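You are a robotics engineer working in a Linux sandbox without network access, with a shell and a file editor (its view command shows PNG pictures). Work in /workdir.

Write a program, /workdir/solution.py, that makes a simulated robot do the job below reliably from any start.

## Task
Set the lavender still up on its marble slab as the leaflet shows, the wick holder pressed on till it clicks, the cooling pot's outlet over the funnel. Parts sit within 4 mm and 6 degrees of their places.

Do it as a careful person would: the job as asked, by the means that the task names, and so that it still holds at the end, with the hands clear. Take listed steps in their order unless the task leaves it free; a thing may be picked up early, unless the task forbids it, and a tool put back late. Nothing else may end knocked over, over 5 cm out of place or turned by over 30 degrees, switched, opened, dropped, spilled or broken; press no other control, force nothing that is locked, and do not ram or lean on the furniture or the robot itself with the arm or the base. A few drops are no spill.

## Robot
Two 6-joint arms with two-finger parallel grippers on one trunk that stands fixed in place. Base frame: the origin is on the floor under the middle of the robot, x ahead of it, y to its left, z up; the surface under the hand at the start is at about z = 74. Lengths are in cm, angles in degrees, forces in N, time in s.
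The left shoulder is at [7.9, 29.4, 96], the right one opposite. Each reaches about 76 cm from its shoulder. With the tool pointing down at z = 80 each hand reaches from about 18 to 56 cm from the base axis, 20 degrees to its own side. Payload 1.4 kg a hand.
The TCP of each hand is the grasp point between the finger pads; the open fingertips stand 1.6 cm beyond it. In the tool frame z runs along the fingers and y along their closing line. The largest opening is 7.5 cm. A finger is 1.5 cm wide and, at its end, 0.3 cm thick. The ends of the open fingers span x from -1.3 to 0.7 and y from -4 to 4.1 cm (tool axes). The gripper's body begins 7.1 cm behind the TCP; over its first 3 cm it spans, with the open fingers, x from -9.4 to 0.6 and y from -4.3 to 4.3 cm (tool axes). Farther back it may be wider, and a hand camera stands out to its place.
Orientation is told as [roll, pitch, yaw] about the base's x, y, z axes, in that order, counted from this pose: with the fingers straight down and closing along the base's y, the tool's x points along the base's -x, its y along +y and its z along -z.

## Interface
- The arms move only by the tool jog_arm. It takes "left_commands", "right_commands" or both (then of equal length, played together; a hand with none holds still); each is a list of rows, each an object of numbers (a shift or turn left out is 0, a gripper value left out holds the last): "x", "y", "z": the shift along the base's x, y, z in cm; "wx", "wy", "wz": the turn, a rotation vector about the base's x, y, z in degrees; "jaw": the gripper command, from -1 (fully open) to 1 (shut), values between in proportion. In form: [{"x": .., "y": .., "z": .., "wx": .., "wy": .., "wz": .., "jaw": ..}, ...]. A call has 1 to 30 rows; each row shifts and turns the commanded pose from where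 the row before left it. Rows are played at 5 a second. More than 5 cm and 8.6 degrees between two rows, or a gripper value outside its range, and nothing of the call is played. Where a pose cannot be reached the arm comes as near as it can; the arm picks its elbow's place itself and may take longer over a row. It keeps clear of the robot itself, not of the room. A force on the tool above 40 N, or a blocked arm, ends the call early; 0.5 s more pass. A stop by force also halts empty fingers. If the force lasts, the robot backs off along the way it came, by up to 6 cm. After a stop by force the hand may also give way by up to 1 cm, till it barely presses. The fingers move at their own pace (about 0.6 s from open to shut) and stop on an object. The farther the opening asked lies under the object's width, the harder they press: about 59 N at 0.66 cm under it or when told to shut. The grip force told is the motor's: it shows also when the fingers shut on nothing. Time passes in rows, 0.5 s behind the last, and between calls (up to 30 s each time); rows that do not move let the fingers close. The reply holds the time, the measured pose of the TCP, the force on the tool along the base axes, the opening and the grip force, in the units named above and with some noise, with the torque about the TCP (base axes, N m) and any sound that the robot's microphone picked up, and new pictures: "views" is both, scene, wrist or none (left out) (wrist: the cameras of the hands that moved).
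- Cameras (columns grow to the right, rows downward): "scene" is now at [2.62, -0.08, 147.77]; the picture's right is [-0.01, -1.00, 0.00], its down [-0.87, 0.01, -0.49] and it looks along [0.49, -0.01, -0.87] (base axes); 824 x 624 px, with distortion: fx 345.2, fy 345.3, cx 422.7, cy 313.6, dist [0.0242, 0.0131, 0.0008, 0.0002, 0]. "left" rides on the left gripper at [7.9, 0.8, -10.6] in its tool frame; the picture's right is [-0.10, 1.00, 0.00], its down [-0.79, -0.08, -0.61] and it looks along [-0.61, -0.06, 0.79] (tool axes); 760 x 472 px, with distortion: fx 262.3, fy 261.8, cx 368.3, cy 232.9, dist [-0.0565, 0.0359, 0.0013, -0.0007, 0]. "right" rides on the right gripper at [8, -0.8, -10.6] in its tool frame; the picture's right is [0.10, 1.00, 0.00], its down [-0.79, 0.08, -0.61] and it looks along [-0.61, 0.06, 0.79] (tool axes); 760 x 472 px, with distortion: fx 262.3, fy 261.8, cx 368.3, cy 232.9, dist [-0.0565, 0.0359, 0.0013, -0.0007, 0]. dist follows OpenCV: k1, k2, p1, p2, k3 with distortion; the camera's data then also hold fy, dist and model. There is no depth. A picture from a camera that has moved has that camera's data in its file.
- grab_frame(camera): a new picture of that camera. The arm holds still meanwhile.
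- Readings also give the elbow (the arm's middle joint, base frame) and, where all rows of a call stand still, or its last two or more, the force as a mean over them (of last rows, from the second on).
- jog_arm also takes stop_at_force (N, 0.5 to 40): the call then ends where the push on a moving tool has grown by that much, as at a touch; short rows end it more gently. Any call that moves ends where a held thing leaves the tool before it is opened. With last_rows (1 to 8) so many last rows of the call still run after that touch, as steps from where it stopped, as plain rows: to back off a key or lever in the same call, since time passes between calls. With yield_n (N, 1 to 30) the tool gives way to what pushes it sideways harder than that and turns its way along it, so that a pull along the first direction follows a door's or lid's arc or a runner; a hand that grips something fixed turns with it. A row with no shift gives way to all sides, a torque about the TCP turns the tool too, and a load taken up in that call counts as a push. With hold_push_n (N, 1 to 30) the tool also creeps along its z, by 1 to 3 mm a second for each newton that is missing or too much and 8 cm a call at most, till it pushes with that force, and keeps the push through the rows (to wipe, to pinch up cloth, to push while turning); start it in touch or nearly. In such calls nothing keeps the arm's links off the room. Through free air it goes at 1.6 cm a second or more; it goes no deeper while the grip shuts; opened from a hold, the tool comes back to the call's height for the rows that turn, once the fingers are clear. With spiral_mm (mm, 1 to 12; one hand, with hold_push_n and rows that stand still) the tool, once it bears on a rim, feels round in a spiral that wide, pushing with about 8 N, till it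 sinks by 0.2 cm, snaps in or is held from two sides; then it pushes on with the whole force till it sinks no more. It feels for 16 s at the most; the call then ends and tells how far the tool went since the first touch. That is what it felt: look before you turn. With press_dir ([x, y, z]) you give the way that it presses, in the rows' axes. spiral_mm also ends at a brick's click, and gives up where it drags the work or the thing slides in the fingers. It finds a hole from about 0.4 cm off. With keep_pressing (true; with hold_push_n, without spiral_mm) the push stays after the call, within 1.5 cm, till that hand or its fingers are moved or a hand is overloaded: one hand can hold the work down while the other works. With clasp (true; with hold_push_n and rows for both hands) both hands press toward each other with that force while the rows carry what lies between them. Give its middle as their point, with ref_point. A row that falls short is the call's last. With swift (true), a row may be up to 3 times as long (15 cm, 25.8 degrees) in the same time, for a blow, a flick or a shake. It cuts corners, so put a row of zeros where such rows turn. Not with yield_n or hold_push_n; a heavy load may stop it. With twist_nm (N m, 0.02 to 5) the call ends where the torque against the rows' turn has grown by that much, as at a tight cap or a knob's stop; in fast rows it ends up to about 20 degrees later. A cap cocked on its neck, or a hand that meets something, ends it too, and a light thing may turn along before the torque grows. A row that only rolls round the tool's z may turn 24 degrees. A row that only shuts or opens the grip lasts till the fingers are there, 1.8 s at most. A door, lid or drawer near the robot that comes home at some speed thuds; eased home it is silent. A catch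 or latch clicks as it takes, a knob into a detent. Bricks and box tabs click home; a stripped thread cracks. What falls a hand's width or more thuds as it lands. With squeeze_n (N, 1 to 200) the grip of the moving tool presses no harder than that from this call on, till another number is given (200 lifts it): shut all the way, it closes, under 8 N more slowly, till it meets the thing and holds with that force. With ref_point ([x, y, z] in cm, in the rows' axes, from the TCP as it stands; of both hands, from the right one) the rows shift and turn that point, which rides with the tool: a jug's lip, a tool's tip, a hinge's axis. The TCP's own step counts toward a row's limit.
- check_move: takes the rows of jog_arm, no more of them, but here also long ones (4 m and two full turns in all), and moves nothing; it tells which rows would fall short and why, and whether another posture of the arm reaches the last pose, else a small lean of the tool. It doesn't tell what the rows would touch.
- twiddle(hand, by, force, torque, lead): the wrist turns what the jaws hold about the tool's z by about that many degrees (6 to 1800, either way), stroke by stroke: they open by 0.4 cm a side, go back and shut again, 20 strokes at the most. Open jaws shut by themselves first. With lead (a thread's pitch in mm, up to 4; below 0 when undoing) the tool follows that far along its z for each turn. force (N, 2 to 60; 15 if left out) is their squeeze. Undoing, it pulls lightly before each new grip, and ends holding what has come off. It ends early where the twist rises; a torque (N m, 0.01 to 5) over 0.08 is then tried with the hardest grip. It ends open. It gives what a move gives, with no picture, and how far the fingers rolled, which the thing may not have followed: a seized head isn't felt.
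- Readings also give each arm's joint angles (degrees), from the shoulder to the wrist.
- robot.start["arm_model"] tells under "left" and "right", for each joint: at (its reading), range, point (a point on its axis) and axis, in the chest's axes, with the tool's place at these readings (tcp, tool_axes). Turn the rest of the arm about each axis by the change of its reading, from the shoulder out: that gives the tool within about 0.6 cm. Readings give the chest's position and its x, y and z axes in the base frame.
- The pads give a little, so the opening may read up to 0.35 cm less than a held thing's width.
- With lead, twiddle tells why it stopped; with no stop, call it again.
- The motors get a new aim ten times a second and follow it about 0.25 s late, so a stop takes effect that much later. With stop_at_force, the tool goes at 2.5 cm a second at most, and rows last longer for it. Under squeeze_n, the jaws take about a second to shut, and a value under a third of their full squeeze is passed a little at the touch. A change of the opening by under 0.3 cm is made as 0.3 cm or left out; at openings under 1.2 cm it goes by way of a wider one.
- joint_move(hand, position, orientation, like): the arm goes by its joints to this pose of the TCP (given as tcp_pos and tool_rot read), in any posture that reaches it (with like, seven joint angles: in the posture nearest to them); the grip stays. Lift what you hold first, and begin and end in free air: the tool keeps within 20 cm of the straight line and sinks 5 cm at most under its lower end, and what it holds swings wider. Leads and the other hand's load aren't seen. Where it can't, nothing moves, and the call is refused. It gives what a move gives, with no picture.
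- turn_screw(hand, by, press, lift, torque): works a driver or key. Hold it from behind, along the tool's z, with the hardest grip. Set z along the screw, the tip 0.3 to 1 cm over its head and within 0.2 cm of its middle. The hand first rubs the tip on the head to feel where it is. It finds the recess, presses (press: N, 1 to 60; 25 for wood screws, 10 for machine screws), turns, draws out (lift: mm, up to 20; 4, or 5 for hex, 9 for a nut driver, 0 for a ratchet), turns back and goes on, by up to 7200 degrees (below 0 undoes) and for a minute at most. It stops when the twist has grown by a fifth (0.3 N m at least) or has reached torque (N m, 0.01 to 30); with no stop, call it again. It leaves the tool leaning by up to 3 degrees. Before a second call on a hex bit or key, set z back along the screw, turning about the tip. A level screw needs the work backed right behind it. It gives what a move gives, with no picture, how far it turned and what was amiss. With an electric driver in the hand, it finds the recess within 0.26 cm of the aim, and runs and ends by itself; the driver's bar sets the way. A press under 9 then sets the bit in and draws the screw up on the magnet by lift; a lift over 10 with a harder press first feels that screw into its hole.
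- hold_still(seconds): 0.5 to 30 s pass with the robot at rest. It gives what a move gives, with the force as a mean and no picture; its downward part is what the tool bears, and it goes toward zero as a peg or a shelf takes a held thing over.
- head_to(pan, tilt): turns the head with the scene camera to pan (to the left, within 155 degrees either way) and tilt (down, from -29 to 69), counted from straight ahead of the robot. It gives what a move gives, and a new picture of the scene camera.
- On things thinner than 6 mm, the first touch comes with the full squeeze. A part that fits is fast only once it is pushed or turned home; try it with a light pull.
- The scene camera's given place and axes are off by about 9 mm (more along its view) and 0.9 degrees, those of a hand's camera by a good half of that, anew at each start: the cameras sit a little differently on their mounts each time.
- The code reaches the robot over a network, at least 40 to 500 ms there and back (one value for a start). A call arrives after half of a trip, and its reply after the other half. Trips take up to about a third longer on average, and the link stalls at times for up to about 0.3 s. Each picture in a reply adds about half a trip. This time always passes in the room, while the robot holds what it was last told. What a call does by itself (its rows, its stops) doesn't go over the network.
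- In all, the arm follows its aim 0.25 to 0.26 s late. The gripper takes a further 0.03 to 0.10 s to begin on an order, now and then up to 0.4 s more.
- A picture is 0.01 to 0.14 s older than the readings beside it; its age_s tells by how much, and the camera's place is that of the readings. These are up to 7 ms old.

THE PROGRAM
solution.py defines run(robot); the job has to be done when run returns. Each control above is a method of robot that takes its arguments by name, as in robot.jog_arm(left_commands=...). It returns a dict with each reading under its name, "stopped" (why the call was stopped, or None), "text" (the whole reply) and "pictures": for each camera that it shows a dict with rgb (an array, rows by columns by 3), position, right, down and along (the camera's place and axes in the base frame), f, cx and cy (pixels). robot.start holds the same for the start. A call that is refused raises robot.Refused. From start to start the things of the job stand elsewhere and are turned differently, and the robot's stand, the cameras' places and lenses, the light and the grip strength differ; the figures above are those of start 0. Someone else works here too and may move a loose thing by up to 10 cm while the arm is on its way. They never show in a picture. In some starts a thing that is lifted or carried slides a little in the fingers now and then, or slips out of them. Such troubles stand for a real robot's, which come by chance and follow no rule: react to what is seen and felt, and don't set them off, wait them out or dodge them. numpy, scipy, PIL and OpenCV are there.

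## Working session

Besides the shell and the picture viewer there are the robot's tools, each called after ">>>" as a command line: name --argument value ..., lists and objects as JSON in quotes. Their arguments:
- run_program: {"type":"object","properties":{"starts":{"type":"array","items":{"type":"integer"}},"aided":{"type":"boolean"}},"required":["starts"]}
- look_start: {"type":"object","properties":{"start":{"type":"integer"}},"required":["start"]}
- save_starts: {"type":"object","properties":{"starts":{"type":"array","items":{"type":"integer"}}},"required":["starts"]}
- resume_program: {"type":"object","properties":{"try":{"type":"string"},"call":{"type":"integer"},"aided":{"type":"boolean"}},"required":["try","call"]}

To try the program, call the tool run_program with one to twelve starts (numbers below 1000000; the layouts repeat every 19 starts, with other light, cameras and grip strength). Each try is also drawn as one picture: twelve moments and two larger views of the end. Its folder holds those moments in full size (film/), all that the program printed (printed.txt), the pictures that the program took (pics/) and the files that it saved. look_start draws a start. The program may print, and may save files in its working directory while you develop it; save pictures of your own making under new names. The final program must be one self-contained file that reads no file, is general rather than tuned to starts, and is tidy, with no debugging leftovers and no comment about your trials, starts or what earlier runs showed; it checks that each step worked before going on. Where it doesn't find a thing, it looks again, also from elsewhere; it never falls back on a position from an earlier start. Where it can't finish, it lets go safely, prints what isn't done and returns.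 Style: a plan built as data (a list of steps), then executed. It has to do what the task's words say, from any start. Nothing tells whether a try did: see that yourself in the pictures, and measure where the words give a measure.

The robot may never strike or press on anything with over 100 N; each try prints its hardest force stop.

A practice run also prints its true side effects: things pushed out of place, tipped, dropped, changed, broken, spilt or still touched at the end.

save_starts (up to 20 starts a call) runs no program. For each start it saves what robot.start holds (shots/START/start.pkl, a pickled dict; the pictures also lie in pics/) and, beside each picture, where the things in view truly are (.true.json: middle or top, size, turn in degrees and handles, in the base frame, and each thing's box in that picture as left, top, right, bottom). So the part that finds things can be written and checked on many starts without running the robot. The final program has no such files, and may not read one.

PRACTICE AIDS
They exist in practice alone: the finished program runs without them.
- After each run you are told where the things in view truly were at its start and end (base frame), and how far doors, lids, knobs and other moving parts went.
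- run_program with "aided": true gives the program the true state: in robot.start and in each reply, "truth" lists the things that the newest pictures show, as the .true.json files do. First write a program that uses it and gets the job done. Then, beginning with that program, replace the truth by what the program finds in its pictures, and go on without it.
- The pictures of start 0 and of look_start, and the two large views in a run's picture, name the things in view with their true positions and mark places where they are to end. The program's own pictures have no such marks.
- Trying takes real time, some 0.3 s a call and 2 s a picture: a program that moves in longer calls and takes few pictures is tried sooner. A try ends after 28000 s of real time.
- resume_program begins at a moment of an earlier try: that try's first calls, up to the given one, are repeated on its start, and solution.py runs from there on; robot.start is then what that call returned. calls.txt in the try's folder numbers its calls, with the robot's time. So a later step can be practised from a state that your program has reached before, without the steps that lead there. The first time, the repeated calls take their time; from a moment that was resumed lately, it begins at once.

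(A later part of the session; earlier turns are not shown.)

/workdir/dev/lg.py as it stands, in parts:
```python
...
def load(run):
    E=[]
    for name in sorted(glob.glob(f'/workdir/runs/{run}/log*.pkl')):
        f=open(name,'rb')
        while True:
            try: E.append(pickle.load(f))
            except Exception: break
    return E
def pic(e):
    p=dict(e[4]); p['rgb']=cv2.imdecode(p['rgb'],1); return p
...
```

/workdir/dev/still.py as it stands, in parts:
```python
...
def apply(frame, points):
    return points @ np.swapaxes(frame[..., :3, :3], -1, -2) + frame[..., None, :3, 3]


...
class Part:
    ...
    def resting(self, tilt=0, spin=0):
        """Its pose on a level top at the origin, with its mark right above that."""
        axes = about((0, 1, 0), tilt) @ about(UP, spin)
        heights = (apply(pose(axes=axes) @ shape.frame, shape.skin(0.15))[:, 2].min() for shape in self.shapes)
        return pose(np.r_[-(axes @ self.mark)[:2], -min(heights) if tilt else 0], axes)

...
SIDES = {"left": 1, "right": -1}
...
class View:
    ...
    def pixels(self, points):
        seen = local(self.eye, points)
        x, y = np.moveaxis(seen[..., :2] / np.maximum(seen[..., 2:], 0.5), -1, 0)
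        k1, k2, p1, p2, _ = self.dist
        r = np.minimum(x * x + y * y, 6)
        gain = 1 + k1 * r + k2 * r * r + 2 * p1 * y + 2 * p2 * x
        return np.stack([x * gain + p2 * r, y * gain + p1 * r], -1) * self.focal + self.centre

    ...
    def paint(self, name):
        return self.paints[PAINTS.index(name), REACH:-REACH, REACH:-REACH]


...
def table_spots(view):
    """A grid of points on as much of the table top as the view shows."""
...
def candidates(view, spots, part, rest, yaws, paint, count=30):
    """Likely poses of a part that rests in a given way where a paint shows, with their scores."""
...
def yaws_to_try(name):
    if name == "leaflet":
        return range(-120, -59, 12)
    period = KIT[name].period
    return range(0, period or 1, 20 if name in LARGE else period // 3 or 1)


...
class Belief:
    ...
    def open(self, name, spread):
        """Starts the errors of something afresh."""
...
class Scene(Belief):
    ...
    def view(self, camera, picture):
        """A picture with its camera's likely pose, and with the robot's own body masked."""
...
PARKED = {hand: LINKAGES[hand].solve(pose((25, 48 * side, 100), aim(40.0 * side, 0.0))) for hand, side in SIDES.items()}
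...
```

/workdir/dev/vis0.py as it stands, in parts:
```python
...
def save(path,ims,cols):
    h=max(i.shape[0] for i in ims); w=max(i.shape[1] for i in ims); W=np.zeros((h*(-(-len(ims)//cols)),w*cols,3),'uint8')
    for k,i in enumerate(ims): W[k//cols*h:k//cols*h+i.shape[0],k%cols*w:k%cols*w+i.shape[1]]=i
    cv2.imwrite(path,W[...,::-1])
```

View /workdir/pics/a.png

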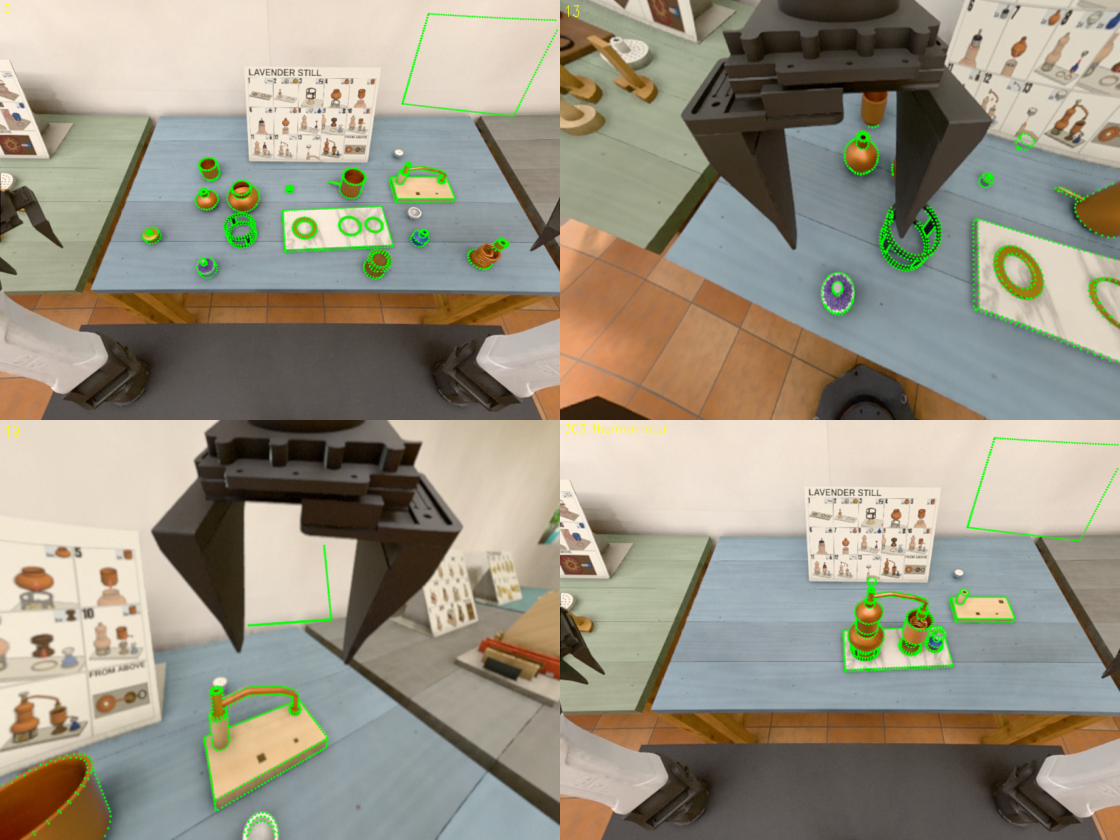

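```bash
cd /workdir/dev; cat src/40_sight.py; cat src/55_scene.py
```

```text
# ----------------------------------------------------------------------------------- pictures

DIRECTIONS = 8
CLEAR_EDGE = 0.035
REACH = 60
MARGINS = ((0, 0), (REACH, REACH), (REACH, REACH))
PAINTS = ["table", "white", "grey", "black", "blue", "purple", "wood", "copper", "brass", "walnut", "steel"]
BROWNS = ("copper", "brass", "walnut")


class View:
    """One picture, with its lens and the pose of its camera (x right, y down, z along)."""

    def __init__(self, picture):
        self.rgb, self.dist = picture["rgb"], np.array(picture["dist"], float)
        self.focal = np.array([picture["f"], picture["fy"]])
        self.centre = np.array([picture["cx"], picture["cy"]])
        axes = np.array([picture["right"], picture["down"], picture["along"]]).T
        self.eye = pose(picture["position"], Rotation.from_matrix(axes).as_matrix())
        self.tones = cv2.GaussianBlur(np.sqrt(self.rgb.astype(np.float32) / 255 + 0.02), (0, 0), 0.7)
        self.free = np.pad(np.ones(np.subtract(self.rgb.shape[:2], 6), np.uint8), 3)
        self.palette = PAINTS[:-1]

    def pixels(self, points):
        seen = local(self.eye, points)
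        x, y = np.moveaxis(seen[..., :2] / np.maximum(seen[..., 2:], 0.5), -1, 0)
        k1, k2, p1, p2, _ = self.dist
        r = np.minimum(x * x + y * y, 6)
        gain = 1 + k1 * r + k2 * r * r + 2 * p1 * y + 2 * p2 * x
        return np.stack([x * gain + p2 * r, y * gain + p1 * r], -1) * self.focal + self.centre

    def rays(self, pixels):
        plane = (np.reshape(pixels, (-1, 1, 2)) - self.centre) / self.focal
        plane = cv2.undistortPointsIter(plane, np.eye(3), self.dist, None, None, (3, 30, 1e-8))[:, 0]
        return unit(np.c_[plane, np.ones(len(plane))]) @ self.eye[:3, :3].T

    def meeting(self, pixels, height):
        """Where the rays through pixels meet a level plane."""
        rays = self.rays(pixels)
        return self.eye[:3, 3] + rays * ((height - self.eye[2, 3]) / np.minimum(rays[:, 2], -1e-3))[:, None]

    def sample(self, image, pixels):
        if not len(pixels):
            return np.zeros(pixels.shape[:-1] + image.shape[2:])
        values = cv2.remap(image, pixels.reshape(len(pixels), -1, 2).astype(np.float32), None, cv2.INTER_LINEAR)
        return values.reshape(pixels.shape[:-1] + image.shape[2:])

    def shows(self, points):
        inside = self.sample(self.free, self.pixels(points)) > 0
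        return inside & (local(self.eye, points)[:, 2] > 3)

    def mask_fingers(self, tool, opening):
        outline = np.vstack([FINGER, (0.6, 3.4, -6.3), (0.6, 3.4, -8), (-4.8, 0, -8)]) + [0, opening / 2, 0]
        covered = np.zeros_like(self.free)
        for side in (1, -1):
            cv2.fillPoly(covered, [np.round(self.pixels(apply(tool, outline * [1, side, 1]))).astype(np.int32)], 1)
        covered[335:] = 1
        self.free[cv2.dilate(covered, np.ones((9, 9), np.uint8)) > 0] = 0

    def mask_spheres(self, centres, radii):
        depths = local(self.eye, centres)[:, 2]
        ahead = depths > np.maximum(0.4 * norm(centres - self.eye[:3, 3]), 5)
        for pixel, radius in zip(self.pixels(centres[ahead]), ((1.2 * radii + 2) * self.focal[0] / depths)[ahead]):
            cv2.circle(self.free, tuple(int(p) for p in pixel), int(radius), 0, -1)

    def without(self, things):
        """A copy without the edges and colours that known things account for.

        All that stands out from the table then counts a little toward every paint.
        """
        view = deepcopy(self)
        layers, view.palette = {paint: view.paint(paint) for paint in PAINTS}, PAINTS
        for part, frame in things:
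            pixels, normals, _ = Outline(self, part, frame, things).drawn(frame)
            strokes = pixels[:, None] + normals[:, None, ::-1] * [(4, -4), (-4, 4)]
            cv2.polylines(view.free, np.round(strokes).astype(np.int32), False, 0, 3)
            hull = cv2.convexHull(np.round(self.pixels(apply(frame, part.skin)).clip(-4000, 4000)).astype(np.int32))
            for paint in (part.paint, "steel", "grey", *BROWNS * (part.paint in BROWNS)) if len(pixels) else ():
                cv2.fillConvexPoly(layers[paint], hull, 0)
        for paint in PAINTS[1:]:
            np.maximum(layers[paint], 0.6 * layers["steel"], out=layers[paint])
        vars(view).pop("ridges", None)
        return view

    def peaks(self, pixels, normals, reach):
        """Offsets and strengths of the edges that cross the lines along the normals."""
        steps = np.arange(-2 * reach - 3, 2 * reach + 4) / 2
        lines = pixels[:, None] + steps[:, None] * normals[:, None]
        beside = 1.2 * normals[:, None, ::-1] * [1, -1]
        tones = sum(self.sample(self.tones, lines + k * beside) for k in (-1, 0, 1)) / 3
        slope = norm(tones[:, 2:] - tones[:, :-2])
        left, middle, right = slope[:, :-2], slope[:, 1:-1], slope[:, 2:]
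        peak = (middle > left) & (middle >= right) & (self.sample(self.free, lines[:, 2:-2]) > 0)
        return steps[2:-2] + peak * (left - right) / np.minimum(left - 2 * middle + right, -1e-9) / 4, middle * peak

    @cached_property
    def ridges(self):
        """For each of several directions, where edges run across it, less the clutter about."""
        dx, dy = (cv2.Sobel(self.tones, -1, *order, scale=0.25) for order in ((1, 0), (0, 1)))
        xx, xy, yy = (cv2.transform(a * b, np.ones((1, 3))) for a, b in ((dx, dx), (dx, dy), (dy, dy)))
        layers = []
        for angle in np.arange(DIRECTIONS) * np.pi / DIRECTIONS:
            cos, sin = float(np.cos(angle)), float(np.sin(angle))
            across = np.maximum(cos * cos * xx + 2 * cos * sin * xy + sin * sin * yy, 0)
            ridge = np.minimum(np.sqrt(across) * (across / (xx + yy + 1e-6)) ** 2 / 0.07, 1) * self.free
            layers.append(cv2.GaussianBlur(ridge, (0, 0), 0.9) - 0.7 * cv2.blur(ridge, (13, 13)))
        return np.pad(layers, MARGINS)

    @cached_property
    def paints(self):
        """For each paint, how much each pixel looks like it, judged against the table top."""
        logs = np.log(cv2.GaussianBlur(self.rgb.astype(np.float32), (0, 0), 0.7) + 8)
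        spots = np.array(list(product(range(28, 75, 2), range(-46, 47, 2), [TABLE])))
        spots = spots[self.shows(spots)]
        samples = self.sample(logs, self.pixels(spots)) if len(spots) else logs[::20, ::20].reshape(-1, 3)
        warmth = samples[:, 0] - samples[:, 2]
        red, green, blue = cv2.split(logs - np.median(samples[warmth <= np.percentile(warmth, 70)], axis=0))
        warm, leaf, light = red - blue, green - (red + blue) / 2, (red + green + blue) / 3
        metal, yellow = ramp(warm, 0.5, 1.1), leaf / np.maximum(warm, 0.5)
        pale = ramp(warm, 0.06, 0.22) * ramp(warm, 0.7, 0.5)
        looks = {"table": ramp(abs(warm), 0.25, 0.12) * ramp(abs(leaf), 0.12, 0.06) * ramp(light, -0.9, -0.6),
                 "white": pale * ramp(light, -0.25, 0.15),
                 "grey": pale * ramp(light, -0.7, -0.4) * ramp(light, 0.55, 0.3),
                 "black": ramp(light, -0.6, -1.0) * ramp(abs(warm), 0.7, 0.45),
                 "blue": ramp(warm, -0.3, -0.65),
                 "purple": ramp(leaf, -0.12, -0.3) * ramp(warm, 0.6, 0.3),
                 "wood": ramp(warm, 0.42, 0.6) * ramp(warm, 1.3, 1.0) * ramp(light, -0.6, -0.2),
                 "copper": metal * ramp(yellow, 0.28, 0.17),
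                 "brass": metal * ramp(yellow, 0.1, 0.2),
                 "walnut": metal * ramp(abs(yellow - 0.13), 0.16, 0.07) * ramp(light, -0.2, -0.5)}
        looks["steel"] = (1 - looks["table"]) * np.maximum(ramp(light, -0.7, -0.3), ramp(abs(warm), 0.45, 0.7))
        return np.pad([looks[paint] * self.free for paint in PAINTS], MARGINS)

    def paint(self, name):
        return self.paints[PAINTS.index(name), REACH:-REACH, REACH:-REACH]


def first(row):
    return row[0]


def ramp(values, zero, one):
    return np.clip((values - zero) / (one - zero), 0, 1)


def slide(stack, layers, pixels, weights, reach):
    """The weighted sum of a stack's layers at pixels, for every shift of them up to reach."""
    windows = sliding_window_view(stack, (2 * reach + 1,) * 2, axis=(1, 2))
    last = np.subtract(windows.shape[2:0:-1], 1)
    columns, rows = np.clip(np.round(pixels).astype(int) + REACH - reach, 0, last).T
    return np.tensordot(weights.astype(np.float32), windows[layers, rows, columns], 1)


def summits(score, count):
    """The shifts at the highest local peaks of a score, with their heights."""
    rows, columns = np.nonzero(score == cv2.dilate(score, np.ones((3, 3), np.uint8)))
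    best = np.argsort(-score[rows, columns])[:count]
    return np.c_[columns, rows][best] - len(score) // 2, score[rows, columns][best]


def paint_score(view, part, frame, reach, others=()):
    """How well the colours inside and around a part's outline suit it, for every shift."""
    eye, corners = view.eye[:3, 3], view.pixels(apply(frame, part.skin))
    low, size = corners.min(0), np.ptp(corners, axis=0)
    step = np.sqrt(size.prod()) / 20 + 0.1
    grid = np.stack(np.meshgrid(*[np.arange(a - 4 * step, a + b + 4 * step, step) for a, b in zip(low, size)]), -1)
    pixels = grid.reshape(-1, 2)
    rays, distance = view.rays(pixels), norm(apply(frame, part.middle)[0] - eye)
    usable = view.sample(view.free, pixels) > 0
    for other, place in others:
        usable &= ~other.hides(local(place, eye + rays * distance), local(place, eye))
    paints = np.full(len(pixels), "", object)
    for shape in part.shapes:
        place = frame @ shape.frame
        paints[shape.hides(local(place, eye + rays * (distance + part.radius)), local(place, eye))] = shape.paint
    covered = (paints != "").astype(np.uint8).reshape(grid.shape[:2])
    around = usable & (cv2.dilate(covered, np.ones((7, 7), np.uint8)) > cv2.dilate(covered, None)).ravel()
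    paints[around] = part.paint
    inside = usable & np.isin(paints, view.palette) & ~around
    weights = (inside / max(inside.sum(), 1) - around / max(around.sum(), 1))[inside | around]
    layers = np.array([PAINTS.index(paint) for paint in paints[inside | around]], int)
    return slide(view.paints, layers, pixels[inside | around], weights, reach)


class Outline:
    """The edges of a part that a view ought to show."""

    def __init__(self, view, part, frame, others=()):
        self.eye = local(frame, view.eye[:3, 3])
        self.gap = np.clip(4 * norm(self.eye - part.middle) / view.focal[0], part.radius / 45, 0.8)
        rows = part.edges(self.eye, self.gap)
        points = apply(frame, rows[:, :3])
        keep = view.shows(points)
        for other, place in others:
            sight = unit(view.eye[:3, 3] - points)
            near = keep & (norm(np.cross(apply(place, other.middle) - points, sight)) < other.radius)
            if near.any():
                keep[near] = ~other.hides(local(place, points[near]), local(place, view.eye[:3, 3]))
        self.view, self.part, self.rows, self.weights = view, part, rows[keep], rows[keep, 6]
        self.share = self.weights.sum() / (rows[:, 6].sum() + 1e-9)
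        self.enough = self.weights.sum() > (8 if self.share > 0.3 else 30)

    def middle(self, frame):
        return apply(frame, np.average(self.rows[:, :3], 0, self.weights))[0]

    def drawn(self, frame):
        """Pixels, their normals, and how far the body's motions move them along these."""
        points = apply(frame, self.rows[:, :3])
        pixels = self.view.pixels(points)
        slopes = (self.view.pixels(points[:, None] + 1e-3 * np.eye(3)) - pixels[:, None]) * 1e3
        along = unit(np.einsum("na,nab->nb", self.rows[:, 3:6] @ frame[:3, :3].T, slopes))
        normals = along[:, ::-1] * [1, -1]
        pull = np.einsum("nab,nb->na", slopes, normals)
        return pixels, normals, np.c_[pull, np.cross(points - frame[:3, 3], pull)]

    def overlap(self, frame, reach):
        """How well the outline lies on the picture's edges, for every shift up to reach."""
        pixels, normals, _ = self.drawn(frame)
        layers = np.round(heading(normals) / 180 * DIRECTIONS).astype(int) % DIRECTIONS
        return slide(self.view.ridges, layers, pixels, self.weights / self.weights.sum(), reach)


def nearest_edges(offsets, strengths, expected, width):
    merit = np.minimum(strengths, 2 * CLEAR_EDGE) * np.exp(-0.5 * ((offsets - expected[:, None]) / width) ** 2)
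    best = np.arange(len(merit)), merit.argmax(1)
    return offsets[best], np.minimum(strengths[best] / CLEAR_EDGE, 1) ** 2


def settle(outline, frame, expected, stiffness, widths):
    """Pulls an outline onto the edges near it, against springs toward the expected pose."""
    for width in widths:
        pixels, normals, jacobian = outline.drawn(frame)
        offsets, strengths = outline.view.peaks(pixels, normals, int(2 * width + 2))
        step, strain = np.zeros(6), motion_between(expected, frame)
        for _ in range(4):
            found, clear = nearest_edges(offsets, strengths, jacobian @ step, width)
            trust = outline.weights * clear / (1 + ((found - jacobian @ step) / (0.6 * width)) ** 2) ** 2
            information = (jacobian.T * trust) @ jacobian / width ** 2
            pull = (jacobian.T * trust) @ found / width ** 2
            step = np.linalg.solve(information + stiffness, pull - stiffness @ strain)
        frame = nudged(frame, step)
    return frame, information, trust.sum() / outline.weights.sum()



class Scene(Belief):
    """The belief, fed with pictures.

    It also keeps the scores of the yaws that are still `unsure`, and the hands and tool poses `tried` for gripping.
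    """

    def __init__(self):
        super().__init__()
        self.openings = dict.fromkeys(SIDES, WIDEST)
        self.things, self.unsure, self.tried = [], {}, []

    @property
    def missing(self):
        return [name for name in KIT if name not in self.things]

    def placed(self, *left_out):
        """The known things with their poses, as obstacles or as what blocks a view."""
        return [(KIT[name], self.frame(name)) for name in self.things if name not in left_out]

    def arm_spheres(self, hand):
        joints = self.postures[hand][0]
        return LINKAGES[hand].spheres(joints + self.bias(hand, joints), self.openings[hand])

    def view(self, camera, picture):
        """A picture with its camera's likely pose, and with the robot's own body masked."""
        view = View(picture)
        view.eye = self.frame(camera)
        for hand in SIDES:
            if camera == hand + " camera":
                view.mask_fingers(self.frame(hand), self.openings[hand])
            else:
                view.mask_spheres(*self.arm_spheres(hand))
        return view

    def take(self, found, name, camera):
        frame, slopes = self.against(name, camera)
        self.learn(slopes, *found.evidence(frame))

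    def see_fingers(self, hand, picture):
        camera, view = hand + " camera", View(picture)
        view.eye = self.frame(camera)
        view.tones = np.minimum(view.tones, np.percentile(view.tones[380:470, 300:440], 60) + 0.14)
        tool, slopes = self.against(hand, camera)
        found = fit(view, Fingers, tool, slopes @ self.covariance @ slopes.T)
        if found and found.quality > 0.4:
            self.take(found, hand, camera)
        return found

    def add(self, name, frame, spread=None):
        """Notes a part that was found standing on the table or, given a spread, in any pose."""
        if spread is None:
            spread = spreads((1.5, 1.5, 0.033), (0.1, 0.1, 4 if KIT[name].period else 0.1))
        self.put(name, frame, spread)
        self.things.append(name)
        if name in FINS:
            self.unsure[name] = 0.0

    def lose(self, name):
        """Forgets a thing that is no longer where it was."""
        self.carriers[name] = None
        self.unsure.pop(name, None)
        self.things = [other for other in self.things if other != name]

    def slip(self, name, sink, shift, swing, tilt, twist):
        """The spread of a held part that may sink, shift, swing about the closing line, tilt, and twist upright."""
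        spread, up = spreads(shift, (tilt, swing, tilt)), self.frame(self.carriers[name])[2, :3]
        spread[:3, :3] += sink ** 2 * np.outer(up, up)
        spread[3:, 3:] += np.radians(twist) ** 2 * np.outer(up, up)
        lever = carried(self.frames[name][:3, 3] - PAD)
        return lever @ spread @ lever.T

    def gripped(self, name, hand, grip):
        """Notes that the fingers have closed on a part, which they may have turned to suit their pads."""
        self.hand_over(name, hand)
        tilt = 2.0 if grip.beside else 0.8
        self.doubt(name, self.slip(name, 0, (0.1, 0.2, 0.1), tilt, tilt, 6 * bool(KIT[name].period)))

    def seated(self, step, goal):
        """Notes that a part was let go in its seat, where it rights itself."""
        self.hand_over(step.part, None)
        if step.lie:
            return self.doubt(step.part, ROUGHLY)
        off = abs(self.frame(step.part) - goal)[:3, 3]
        self.doubt(step.part, spreads(off + (0.1, 0.1, 0.15), (2, 2, 3 * bool(KIT[step.part].period))))
        yaw, play = heading((goal if step.also else self.frame(step.part))[:3, 0]), 0.15 if step.onto else 5
        spread = spreads((play, play, 0.05), (0.5, 0.5, 0.7 if step.also else 10))
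        self.tie(step.part, step.onto, standing(goal[:3, 3], yaw), spread)

    def try_fit(self, view, camera, name, doubt=np.zeros((6, 6))):
        """Fits one thing to a view; `doubt` widens the spread of its pose for this fit."""
        view.eye = self.frame(camera)
        frame, slopes = self.against(name, camera)
        own = slopes[:, self.slots[name]]
        spread = slopes @ self.covariance @ slopes.T + own @ doubt @ own.T
        return fit(view, KIT[name], frame, spread, self.placed(name))

    def presence(self, name, found):
        """How plainly a thing shows where it was fitted, by its edges and its colours."""
        return found.quality + 0.4 * paint_score(found.outline.view, KIT[name], found.frame, 2, self.placed(name)).max()

    def check_yaw(self, view, name):
        """Adds up what the views show of a nearly round part's yaw, and turns it to suit, till that is plain."""
        scores = self.unsure.pop(name) + fin_scores(view, name, self.frame(name), self.placed(name))
        best = scores.argmax()
        if abs(wrapped(2 * best, KIT[name].period)) > 10:
            self.frames[name] = self.frames[name] @ standing((0, 0, 0), 2.0 * best)
            spin = np.r_[0, 0, 0, np.radians(5) * self.frames[name][:3, 2]]
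            self.doubt(name, np.outer(spin, spin))
            scores = np.roll(scores, -best)
        if scores.max() < max(scores[9:-8].max(), 0) + 0.7:
            self.unsure[name] = scores

    def see(self, view, camera, main=None, mishap=None):
        """Fits all things in a view, the plainest first and the `main` one last, and returns their fits.

        A mishap may have upset the main thing within that spread; this is believed only if it fits far better.
        """
        fits = {}
        sizes = {name: KIT[name].radius / norm(apply(self.frame(name), KIT[name].middle)[0] - view.eye[:3, 3])
                 for name in self.things if name != "leaflet" or camera == "head"}
        for name in sorted(sizes, key=lambda name: (name == main, -sizes[name])):
            if sizes[name] * view.focal[0] < 7 and camera != "head":
                continue
            found = self.try_fit(view, camera, name)
            if found and name == main and mishap is not None:
                upset = self.try_fit(view, camera, name, mishap)
                if upset and upset.quality > max(found.quality + (0.08 if KIT[name].period else 0.15), 0.25):
                    self.doubt(name, mishap)
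                    found = upset
            if found:
                fits[name] = found
                if found.quality > (0.22 if name == main else 0.3) and found.surprise < 30:
                    self.take(found, name, camera)
        view.eye = self.frame(camera)
        for name in fits.keys() & self.unsure.keys():
            if fits[name].quality > 0.25:
                self.check_yaw(view, name)
        return fits
```

```bash
cd /workdir/dev; cat sr.py | head -60; ls /workdir/shots | tr '\n' ' '; cat src/47_fallen.py
```

```text
"""survey regression on the first head picture of each logged run"""
from lg import *
from multiprocessing import Pool
def one(path):
    f=open(path,'rb')
    try:
        while True:
            e=pickle.load(f)
            if e[0]=='see' and e[3]=='head': break
    except Exception: return None
    if not e[9]: return None
    sc=Scene()
    for h in SIDES: sc.moved(h,PARKED[h],np.zeros(6))
    p=pic(e); sc.put('head',View(p).eye,spreads(.7,.7)); v=sc.view('head',p); F=survey(v,list(KIT),{}); T=e[9]
    d={n:centre(n,F[n])[:2]-T[n]['centre'][:2] for n in F if n in T and n!='leaflet'}; m=np.median(list(d.values()),0)
    return path.split('/')[-2],[n for n in d if norm(d[n]-m)>2.5],[n for n in T if n not in F]
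if __name__=='__main__':
    P={p.split('start')[-1]:p for p in sorted(glob.glob('../runs/0[1-3]*/log.pkl'))}
    with Pool(2) as p: R=[r for r in p.map(one,P.values()) if r]
    print(len(R),[r for r in R if r[1] or r[2]])
0 1 10 11 12 13 14 15 16 17 18 2 3 4 5 6 7 8 9 

# ------------------------------------------------------------------- finding parts that have fallen

TILTS = (30, 60, 90, 120, 150, 180)
ROUGHLY = spreads(0.4, 8)
BETWEEN_VIEWS = spreads(0.15, 0.5)
UNDECIDED = 0.42
RECOGNISED = 0.62
LEADS = 12


def onto_tops(spots, things):
    """The spots, raised onto the slab or the board of the pipe rest where these cover them."""
    for part, frame in things:
        if part in (KIT["slab"], KIT["pipe rest"]):
            board = part.shapes[0]
            spots = spots + np.outer(board.distance(local(frame, spots + 0.5 * UP)) < 0, board.high[2] * UP)
    return spots


def misfit(part, frame, things):
    """By how much a part in this pose floats or reaches into anything."""
    skin = apply(frame, part.skin)
    gap = min([skin[:, 2].min() - TABLE] + [other.distance(local(place, skin)).min() for other, place in things])
    return max(-gap, gap - 0.3, 0)


def rummage(view, name, spots, things, tilts):
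    """Likely poses, with their scores, of a part that may stand, lie or lean at these tilts at one of the spots."""
    part, found = KIT[name], []
    paint = np.maximum(view.paint(part.paint), (1 - view.paint("table")) / 3)
    spots = onto_tops(spots, things)
    spots = spots[view.shows(spots) & open_spots(view, spots, things)]
    leaning = [(tilt, part.lying[0][1]) for tilt in tilts if all(abs(tilt - side) > 12 for side, _ in part.lying)]
    for rest in [(0, 0), *part.lying, *leaning]:
        yaws = range(0, 360, 12 if name == "pipe" else 24) if rest[0] % 180 else yaws_to_try(name)
        found += candidates(view, spots, part, part.resting(*rest), yaws, paint, 14)
    return sorted((each for each in found if misfit(part, each[1], things) < 1.6), key=first, reverse=True)


def inner_spots(overview, things):
    """The spots of the table top that are clear of its edges and in front of the leaflet, whose lines mimic parts."""
    spots = table_spots(overview)
    if len(spots):
        rim = cv2.convexHull(spots[:, :2].astype(np.float32))
        spots = spots[[cv2.pointPolygonTest(rim, (x, y), True) > 1.5 for x, y, _ in spots.tolist()]]
    for part, frame in things:
        if part is KIT["leaflet"]:
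            spots = spots[(part.distance(local(frame, spots)) > 2) & open_spots(overview, spots, [(part, frame)])]
    return spots


def novelty(view, earlier, name, spots, moved):
    """For each spot, how much of a part of this size has turned up there since an earlier view from the same place.

    The things that are known to have moved are left out.
    """
    usual = np.clip(view.tones, cv2.erode(earlier.tones, None), cv2.dilate(earlier.tones, None))
    change = ramp(norm(view.tones - usual), 0.03, 0.08) * view.free * (1 - view.paint("table"))
    for part, frame in moved:
        for shape in part.shapes:
            hull = cv2.convexHull(np.round(view.pixels(apply(frame @ shape.frame, shape.skin(0.5)))).astype(np.int32))
            cv2.fillConvexPoly(change, hull, 0)
            cv2.polylines(change, [hull], True, 0, 5)
    size = min(KIT[name].radius, 4)
    scale = view.focal[0] / np.median(norm(spots - view.eye[:3, 3]))
    amounts = cv2.GaussianBlur(change, (0, 0), 0.6 * size * scale)
    return view.sample(amounts, view.pixels(spots + 0.6 * size * UP))


def hiding_places(view, spots, things):
    """Which of the spots are free, but hidden from a view."""
    free = np.all([part.distance(local(frame, spots + 0.9 * UP)) > 0.8 for part, frame in things], axis=0)
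    return free & ~open_spots(view, spots, things)


def distinct(part, frames):
    """The poses that differ from all before them."""
    kept = []
    for frame in frames:
        if all(norm(apply(frame, part.middle) - apply(other, part.middle)) > 1.2 or frame[:3, 2] @ other[:3, 2] < 0.96
               or (part.period and frame[:3, 0] @ other[:3, 0] < 0.5) for other in kept):
            kept.append(frame)
            yield frame


def recognise(views, name, spots, things, hunches):
    """How well close views show a part that may have fallen at one of some spots, and its pose.

    The hunches are poses to be tried in any case. Where it is close, those win in which the part would rest by itself.
    """
    part, tilts = KIT[name], () if name in ("pipe", "trivet") else TILTS
    views = [view.without(things) for view in views]

    def is_there(frame):
        return (norm((spots - apply(frame, part.mark))[:, :2]) < 0.8).any()

    def judged(frame, views):
        lever = carried(frame[:3, 3] - apply(frame, part.middle)[0])
        spread, scores = lever @ ROUGHLY @ lever.T, dict.fromkeys(views, UNDECIDED)
        for view in views * 2:
            if found := fit(view, part, frame, spread, things):
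                score = found.quality + 0.8 * paint_score(view, part, found.frame, 2, things).max()
                scores[view] = UNDECIDED + (score - UNDECIDED) * min(1, found.outline.share + 0.2)
                spread = np.linalg.inv(np.linalg.inv(spread) + found.evidence(frame)[0]) + BETWEEN_VIEWS
                frame = found.frame
        steady = 0.03 * any(abs(lean(frame) - tilt) < 12 for tilt, _ in part.lying) + 0.07 * (not is_fallen(frame))
        return np.mean(list(scores.values())) + steady - 0.15 * misfit(part, frame, things), frame

    found = [judged(hunch, views) for hunch in hunches if views and is_there(hunch)]
    for k, view in enumerate(views):
        frames = [frame for _, frame in rummage(view, name, spots, things, tilts)]
        judgements = [judged(frame, views[k:] + views[:k]) for frame in islice(distinct(part, frames), 10)]
        found += [each for each in judgements if is_there(each[1]) and misfit(part, each[1], things) < 0.7]
    return max(found, key=first, default=(0, None))
```

```bash
cd /workdir/dev; export OMP_NUM_THREADS=1 OPENBLAS_NUM_THREADS=1; cat > a12.py <<'E'
from lg import *
ims=[]
for run in sys.argv[1:]:
    E=load(run); e=next(e for e in E if e[0]=='see' and e[3]=='head'); sc=pickle.loads(e[5]); p=pic(e); v=sc.view('head',p); T=e[9]
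    sp=table_spots(v); print(run,'spots',sp.min(0),sp.max(0))
    for n in ('leaflet','thermometer','funnel'):
        c=candidates(v,sp,KIT[n],KIT[n].resting(),yaws_to_try(n),v.paint(KIT[n].paint))
        print(' ',n,T.get(n,{}).get('centre'),[(round(s,2),apply(f,KIT[n].mark)[0,:2].round(0).tolist()) for s,f in sorted(c,key=first)[::-1][:5]])
    im=p['rgb'].copy()
    for q in v.pixels(sp[::7]): cv2.circle(im,(int(q[0]),int(q[1])),1,(255,0,0),-1)
    ims+=[cv2.resize(x,(560,420)) for x in (im,np.dstack([v.paint('white'),v.paint('table'),v.paint('wood')]).__mul__(255).astype('uint8'))]
save('../pics/a.png',ims,2)
E
python a12.py 039_start86 039_start67
```

```text
039_start86 spots [ 25.6 -64.   74. ] [91.4 50.8 74. ]
  leaflet None [(np.float32(0.6), [105.0, -69.0]), (np.float32(0.57), [105.0, -61.0]), (np.float32(0.56), [73.0, -8.0]), (np.float32(0.56), [73.0, -8.0]), (np.float64(0.51), [33.0, 55.0])]
  thermometer [76.6, -38.8, 75.1] [(np.float32(0.96), [44.0, -5.0]), (np.float32(0.86), [39.0, -1.0]), (np.float32(0.82), [40.0, -28.0]), (np.float32(0.75), [49.0, 0.0]), (np.float32(0.71), [39.0, -7.0])]
  funnel [50.5, -37.7, 75.4] [(np.float32(0.77), [40.0, -28.0]), (np.float32(0.72), [39.0, -1.0]), (np.float32(0.72), [48.0, -0.0]), (np.float32(0.69), [44.0, -19.0]), (np.float32(0.68), [49.0, -16.0])]
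039_start67 spots [ 27.7 -64.   74. ] [91.4 51.5 74. ]
  leaflet None [(np.float32(0.84), [78.0, -8.0]), (np.float32(0.83), [78.0, -7.0]), (np.float32(0.83), [78.0, -8.0]), (np.float32(0.82), [78.0, -7.0]), (np.float32(0.82), [78.0, -8.0])]
  thermometer [76.6, -38.8, 75.1] [(np.float32(0.98), [40.0, -1.0]), (np.float32(0.97), [46.0, -5.0]), (np.float32(0.88), [42.0, -29.0]), (np.float32(0.76), [51.0, -0.0]), (np.float32(0.75), [52.0, -18.0])]
  funnel [50.5, -37.7, 75.4] [(np.float32(0.83), [40.0, -1.0]), (np.float32(0.8), [42.0, -29.0]), (np.float32(0.75), [51.0, -17.0]), (np.float32(0.73), [50.0, -0.0]), (np.float32(0.7), [41.0, -8.0])]
```

View /workdir/pics/a.png

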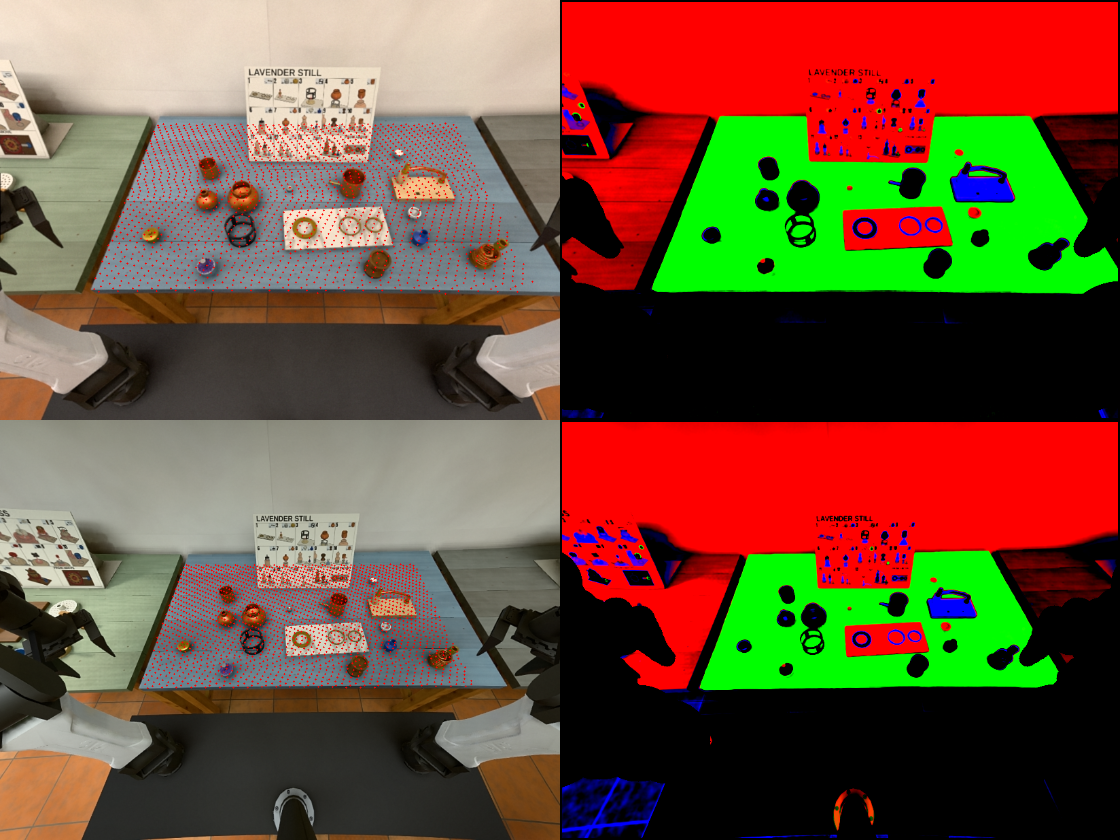

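>>> save_starts --starts '[1000,1001,1002,1003,1004,1005,1006,1007,1008,1009,1010,1011,1012,1013,1014,1015,1016,1017,1018,1019]'

```text
shots/1000: start.pkl, pics/000_scene.true.json, pics/000_right.true.json, pics/000_left.true.json
shots/1001: start.pkl, pics/000_scene.true.json, pics/000_right.true.json, pics/000_left.true.json
shots/1002: start.pkl, pics/000_scene.true.json, pics/000_right.true.json, pics/000_left.true.json
shots/1003: start.pkl, pics/000_scene.true.json, pics/000_right.true.json, pics/000_left.true.json
shots/1004: start.pkl, pics/000_scene.true.json, pics/000_right.true.json, pics/000_left.true.json
shots/1005: start.pkl, pics/000_scene.true.json, pics/000_right.true.json, pics/000_left.true.json
shots/1006: start.pkl, pics/000_scene.true.json, pics/000_right.true.json, pics/000_left.true.json
shots/1007: start.pkl, pics/000_scene.true.json, pics/000_right.true.json, pics/000_left.true.json
shots/1008: start.pkl, pics/000_scene.true.json, pics/000_right.true.json, pics/000_left.true.json
shots/1009: start.pkl, pics/000_scene.true.json, pics/000_right.true.json, pics/000_left.true.json
shots/1010: start.pkl, pics/000_scene.true.json, pics/000_right.true.json, pics/000_left.true.json
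shots/1011: start.pkl, pics/000_scene.true.json, pics/000_right.true.json, pics/000_left.true.json
shots/1012: start.pkl, pics/000_scene.true.json, pics/000_right.true.json, pics/000_left.true.json
shots/1013: start.pkl, pics/000_scene.true.json, pics/000_right.true.json, pics/000_left.true.json
shots/1014: start.pkl, pics/000_scene.true.json, pics/000_right.true.json, pics/000_left.true.json
shots/1015: start.pkl, pics/000_scene.true.json, pics/000_right.true.json, pics/000_left.true.json
shots/1016: start.pkl, pics/000_scene.true.json, pics/000_right.true.json, pics/000_left.true.json
shots/1017: start.pkl, pics/000_scene.true.json, pics/000_right.true.json, pics/000_left.true.json
shots/1018: start.pkl, pics/000_scene.true.json, pics/000_right.true.json, pics/000_left.true.json
shots/1019: start.pkl, pics/000_scene.true.json, pics/000_right.true.json, pics/000_left.true.json
```

```bash
cd /workdir/dev; export OMP_NUM_THREADS=1 OPENBLAS_NUM_THREADS=1; cat > hs.py <<'E'
"""collect first head pictures of all logged runs and saved starts"""
from lg import *
import json
S={}
for path in sorted(glob.glob('../runs/0[1-9]*/log.pkl')):
    f=open(path,'rb')
    try:
        while True:
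            e=pickle.load(f)
            if e[0]=='see' and e[3]=='head': break
    except Exception: continue
    if e[9]: S['r'+path.split('start')[-1].split('/')[0]]=(e[4],e[9],dict(PARKED))
for d in glob.glob('../shots/*'):
    s=pickle.load(open(d+'/start.pkl','rb')); p=dict(s['pictures']['scene']); p['rgb']=cv2.imencode('.png',p['rgb'])[1]
    T=json.load(open(d+'/pics/000_scene.true.json'))
    if d.endswith('/0'): print(type(T), str(T)[:600], [k for k in s])
    S['s'+d.split('/')[-1]]=(p,T,{h:np.array(s[h+'_joint angles'] if h+'_joint angles' in s else s[h+'_joint_angles']) for h in SIDES})
pickle.dump(S,open('heads.pkl','wb')); print(len(S))
E
python hs.py; cat logger.py | head -70; grep -n "joint" src/60_control.py | head
```

```text
<class 'dict'> {'time_s': 0.0, 'things': [{'name': 'marble slab', 'centre': [42.3, -1.5, 75.0], 'size': [31.0, 13.6, 2.0], 'yaw': -89.0, 'tilt': 0, 'foot_top_z': [74.0, 76.0], 'box': [358, 294, 494, 349]}, {'name': 'spirit burner', 'centre': [42.2, 45.5, 75.6], 'size': [4.4, 4.4, 3.2], 'yaw': 84.0, 'tilt': 0, 'foot_top_z': [74.0, 77.2], 'box': [213, 312, 237, 332]}, {'name': 'iron trivet', 'centre': [46.1, 26.9, 76.9], 'size': [8.5, 8.5, 5.8], 'yaw': 87.0, 'tilt': 0, 'foot_top_z': [74.0, 79.8], 'box': [285, 281, 327, 325]}, {'name': 'copper boiler', 'centre': [30.5, 38.3, 77.7], 'size': [10.0, 10.0, 7.4], 'y ['stopped', 'text', 'time', 'left_tcp_pos', 'left_tool_rot', 'left_ft_force', 'left_wrist_torque', 'left_gripper_width', 'left_grasp_force', 'left_joint angles', 'left_elbow', 'right_tcp_pos', 'right_tool_rot', 'right_ft_force', 'right_wrist_torque', 'right_gripper_width', 'right_grasp_force', 'right_joint angles', 'right_elbow', 'chest position', 'chest axes', 'head pan, tilt', 'pictures', 'arm_model']
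46
"""dev wrapper: runs still.run and logs"""
import sys,os,time,pickle,copy,traceback,cv2,numpy as np
import still as S
from lay import NAMES
CAP=520
def run(robot,main=None,hook=None):
    t0=time.time(); fs=[open('log00.pkl','wb')]; st={'truth':{}, 'n':0,'step':'','pic':None}
    def put(*e):
        if fs[-1].tell()>30e6: fs.append(open(f'log{len(fs):02}.pkl','wb'))
        pickle.dump(e,fs[-1]); fs[-1].flush()
    def truth(r):
        T={NAMES[t['name']]:t for t in r.get('truth',None) or [] if t['name'] in NAMES}; st['truth']=T; return T
    class Spy:
        Refused=robot.Refused; start=robot.start
        def __getattr__(s,name):
            def call(**k):
                if st['n']>CAP: raise RuntimeError('call cap')
                r=hook(robot,name,k,stack(),st) if hook else getattr(robot,name)(**k); st['n']+=1; st['time']=r.get('time')
                put('call',st['n'],st['step'],name,k,{a:b for a,b in r.items() if a not in('pictures','truth')},truth(r) if r.get('pictures') else None,time.time()-t0,sys._getframe(1).f_code.co_name,stack()); return r
            return call
    def stack(): return '/'.join(x.name for x in traceback.extract_stack() if x.filename.endswith('still.py') and x.name not in('run','jog','follow','play'))
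    view,see,nt=S.Scene.view,S.Scene.see,S.next_transfer
    def view2(s,camera,picture): st['pic']=picture; return view(s,camera,picture)
    def see2(s,v,camera,main=None,mishap=None):
        before=pickle.dumps(s); fits=see(s,v,camera,main,mishap); doubts={main:mishap} if main else None; p=dict(st['pic']); p['rgb']=cv2.imencode('.png',p['rgb'])[1]
        put('see',st['n'],st['step'],camera,p,before,doubts,{n:(x.quality,x.surprise,x.outline.share) for n,x in fits.items()},{n:s.frame(n) for n in list(s.frames)+list(S.SIDES)},st['truth'],stack()); return fits
    def nt2(scene,step,*a,**k):
        st['step']=step.part; t=nt(scene,step,*a,**k); t and put('plan',st['n'],step.part,t); return t
    S.Scene.view,S.Scene.see,S.next_transfer=view2,see2,nt2
    fo=S.Arm.follow
    def fo2(a,postures,**k):
        q0,l0,lag=a.joints,a.load,a.lag; fo(a,postures,**k); put('follow',st['n'],st['step'],dict(h=a.hand,q0=q0,goal=postures[-1],q=a.joints,cmd=a.command,sense=a.sense,load0=l0,load=a.load,give=a.give(a.joints),lag=lag,stack=stack()))
    S.Arm.follow=fo2
    def pr(*a): put('print',st['n'],st['step'],' '.join(map(str,a))); print(f'[{st["n"]}]',*a)
    S.print=pr
    try: main(Spy(),st,put) if main else S.run(Spy())
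    except Exception: print(traceback.format_exc())
    print('calls',st['n'],'sim',st.get('time'),'real',round(time.time()-t0))
5:# Degrees by which each joint trails its command, and how that grows with the N m that it bears.
10:# The share of its last shortfall by which a joint falls short again when it goes on the same way.
19:    """Drives one arm to joint readings, leading each joint by the lag of its friction and its load."""
25:        self.command = self.joints
39:    def give(self, joints):
40:        """The degrees by which each joint has to be led for each newton of load."""
41:        point = apply(self.linkage.tool(joints), self.load_point)[0]
42:        return np.degrees(self.linkage.jacobian(joints, point)[2]) / 100 / STIFFNESS
46:        self.joints = self.linkage.solve(pose(reply[self.hand + "_tcp_pos"], axes @ POINTING_DOWN))
49:        self.scene.moved(self.hand, self.joints, self.sense)
```

>>> save_starts --starts '[1020,1021,1022,1023,1024,1025,1026,1027,1028,1029,1030,1031,1032,1033,1034,1035,1036,1037,1038,1039]'

```text
shots/1020: start.pkl, pics/000_scene.true.json, pics/000_right.true.json, pics/000_left.true.json
shots/1021: start.pkl, pics/000_scene.true.json, pics/000_right.true.json, pics/000_left.true.json
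shots/1022: start.pkl, pics/000_scene.true.json, pics/000_right.true.json, pics/000_left.true.json
shots/1023: start.pkl, pics/000_scene.true.json, pics/000_right.true.json, pics/000_left.true.json
shots/1024: start.pkl, pics/000_scene.true.json, pics/000_right.true.json, pics/000_left.true.json
shots/1025: start.pkl, pics/000_scene.true.json, pics/000_right.true.json, pics/000_left.true.json
shots/1026: start.pkl, pics/000_scene.true.json, pics/000_right.true.json, pics/000_left.true.json
shots/1027: start.pkl, pics/000_scene.true.json, pics/000_right.true.json, pics/000_left.true.json
shots/1028: start.pkl, pics/000_scene.true.json, pics/000_right.true.json, pics/000_left.true.json
shots/1029: start.pkl, pics/000_scene.true.json, pics/000_right.true.json, pics/000_left.true.json
shots/1030: start.pkl, pics/000_scene.true.json, pics/000_right.true.json, pics/000_left.true.json
shots/1031: start.pkl, pics/000_scene.true.json, pics/000_right.true.json, pics/000_left.true.json
shots/1032: start.pkl, pics/000_scene.true.json, pics/000_right.true.json, pics/000_left.true.json
shots/1033: start.pkl, pics/000_scene.true.json, pics/000_right.true.json, pics/000_left.true.json
shots/1034: start.pkl, pics/000_scene.true.json, pics/000_right.true.json, pics/000_left.true.json
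shots/1035: start.pkl, pics/000_scene.true.json, pics/000_right.true.json, pics/000_left.true.json
shots/1036: start.pkl, pics/000_scene.true.json, pics/000_right.true.json, pics/000_left.true.json
shots/1037: start.pkl, pics/000_scene.true.json, pics/000_right.true.json, pics/000_left.true.json
shots/1038: start.pkl, pics/000_scene.true.json, pics/000_right.true.json, pics/000_left.true.json
shots/1039: start.pkl, pics/000_scene.true.json, pics/000_right.true.json, pics/000_left.true.json
```

>>> save_starts --starts '[1040,1041,1042,1043,1044,1045,1046,1047,1048,1049,1050,1051,1052,1053,1054,1055,1056,1057,1058,1059]'

```text
shots/1040: start.pkl, pics/000_scene.true.json, pics/000_right.true.json, pics/000_left.true.json
shots/1041: start.pkl, pics/000_scene.true.json, pics/000_right.true.json, pics/000_left.true.json
shots/1042: start.pkl, pics/000_scene.true.json, pics/000_right.true.json, pics/000_left.true.json
shots/1043: start.pkl, pics/000_scene.true.json, pics/000_right.true.json, pics/000_left.true.json
shots/1044: start.pkl, pics/000_scene.true.json, pics/000_right.true.json, pics/000_left.true.json
shots/1045: start.pkl, pics/000_scene.true.json, pics/000_right.true.json, pics/000_left.true.json
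shots/1046: start.pkl, pics/000_scene.true.json, pics/000_right.true.json, pics/000_left.true.json
shots/1047: start.pkl, pics/000_scene.true.json, pics/000_right.true.json, pics/000_left.true.json
shots/1048: start.pkl, pics/000_scene.true.json, pics/000_right.true.json, pics/000_left.true.json
shots/1049: start.pkl, pics/000_scene.true.json, pics/000_right.true.json, pics/000_left.true.json
shots/1050: start.pkl, pics/000_scene.true.json, pics/000_right.true.json, pics/000_left.true.json
shots/1051: start.pkl, pics/000_scene.true.json, pics/000_right.true.json, pics/000_left.true.json
shots/1052: start.pkl, pics/000_scene.true.json, pics/000_right.true.json, pics/000_left.true.json
shots/1053: start.pkl, pics/000_scene.true.json, pics/000_right.true.json, pics/000_left.true.json
shots/1054: start.pkl, pics/000_scene.true.json, pics/000_right.true.json, pics/000_left.true.json
shots/1055: start.pkl, pics/000_scene.true.json, pics/000_right.true.json, pics/000_left.true.json
shots/1056: start.pkl, pics/000_scene.true.json, pics/000_right.true.json, pics/000_left.true.json
shots/1057: start.pkl, pics/000_scene.true.json, pics/000_right.true.json, pics/000_left.true.json
shots/1058: start.pkl, pics/000_scene.true.json, pics/000_right.true.json, pics/000_left.true.json
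shots/1059: start.pkl, pics/000_scene.true.json, pics/000_right.true.json, pics/000_left.true.json
```

>>> save_starts --starts '[1060,1061,1062,1063,1064,1065,1066,1067,1068,1069,1070,1071,1072,1073,1074,1075,1076,1077,1078,1079]'

```text
shots/1060: start.pkl, pics/000_scene.true.json, pics/000_right.true.json, pics/000_left.true.json
shots/1061: start.pkl, pics/000_scene.true.json, pics/000_right.true.json, pics/000_left.true.json
shots/1062: start.pkl, pics/000_scene.true.json, pics/000_right.true.json, pics/000_left.true.json
shots/1063: start.pkl, pics/000_scene.true.json, pics/000_right.true.json, pics/000_left.true.json
shots/1064: start.pkl, pics/000_scene.true.json, pics/000_right.true.json, pics/000_left.true.json
shots/1065: start.pkl, pics/000_scene.true.json, pics/000_right.true.json, pics/000_left.true.json
shots/1066: start.pkl, pics/000_scene.true.json, pics/000_right.true.json, pics/000_left.true.json
shots/1067: start.pkl, pics/000_scene.true.json, pics/000_right.true.json, pics/000_left.true.json
shots/1068: start.pkl, pics/000_scene.true.json, pics/000_right.true.json, pics/000_left.true.json
shots/1069: start.pkl, pics/000_scene.true.json, pics/000_right.true.json, pics/000_left.true.json
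shots/1070: start.pkl, pics/000_scene.true.json, pics/000_right.true.json, pics/000_left.true.json
shots/1071: start.pkl, pics/000_scene.true.json, pics/000_right.true.json, pics/000_left.true.json
shots/1072: start.pkl, pics/000_scene.true.json, pics/000_right.true.json, pics/000_left.true.json
shots/1073: start.pkl, pics/000_scene.true.json, pics/000_right.true.json, pics/000_left.true.json
shots/1074: start.pkl, pics/000_scene.true.json, pics/000_right.true.json, pics/000_left.true.json
shots/1075: start.pkl, pics/000_scene.true.json, pics/000_right.true.json, pics/000_left.true.json
shots/1076: start.pkl, pics/000_scene.true.json, pics/000_right.true.json, pics/000_left.true.json
shots/1077: start.pkl, pics/000_scene.true.json, pics/000_right.true.json, pics/000_left.true.json
shots/1078: start.pkl, pics/000_scene.true.json, pics/000_right.true.json, pics/000_left.true.json
shots/1079: start.pkl, pics/000_scene.true.json, pics/000_right.true.json, pics/000_left.true.json
```

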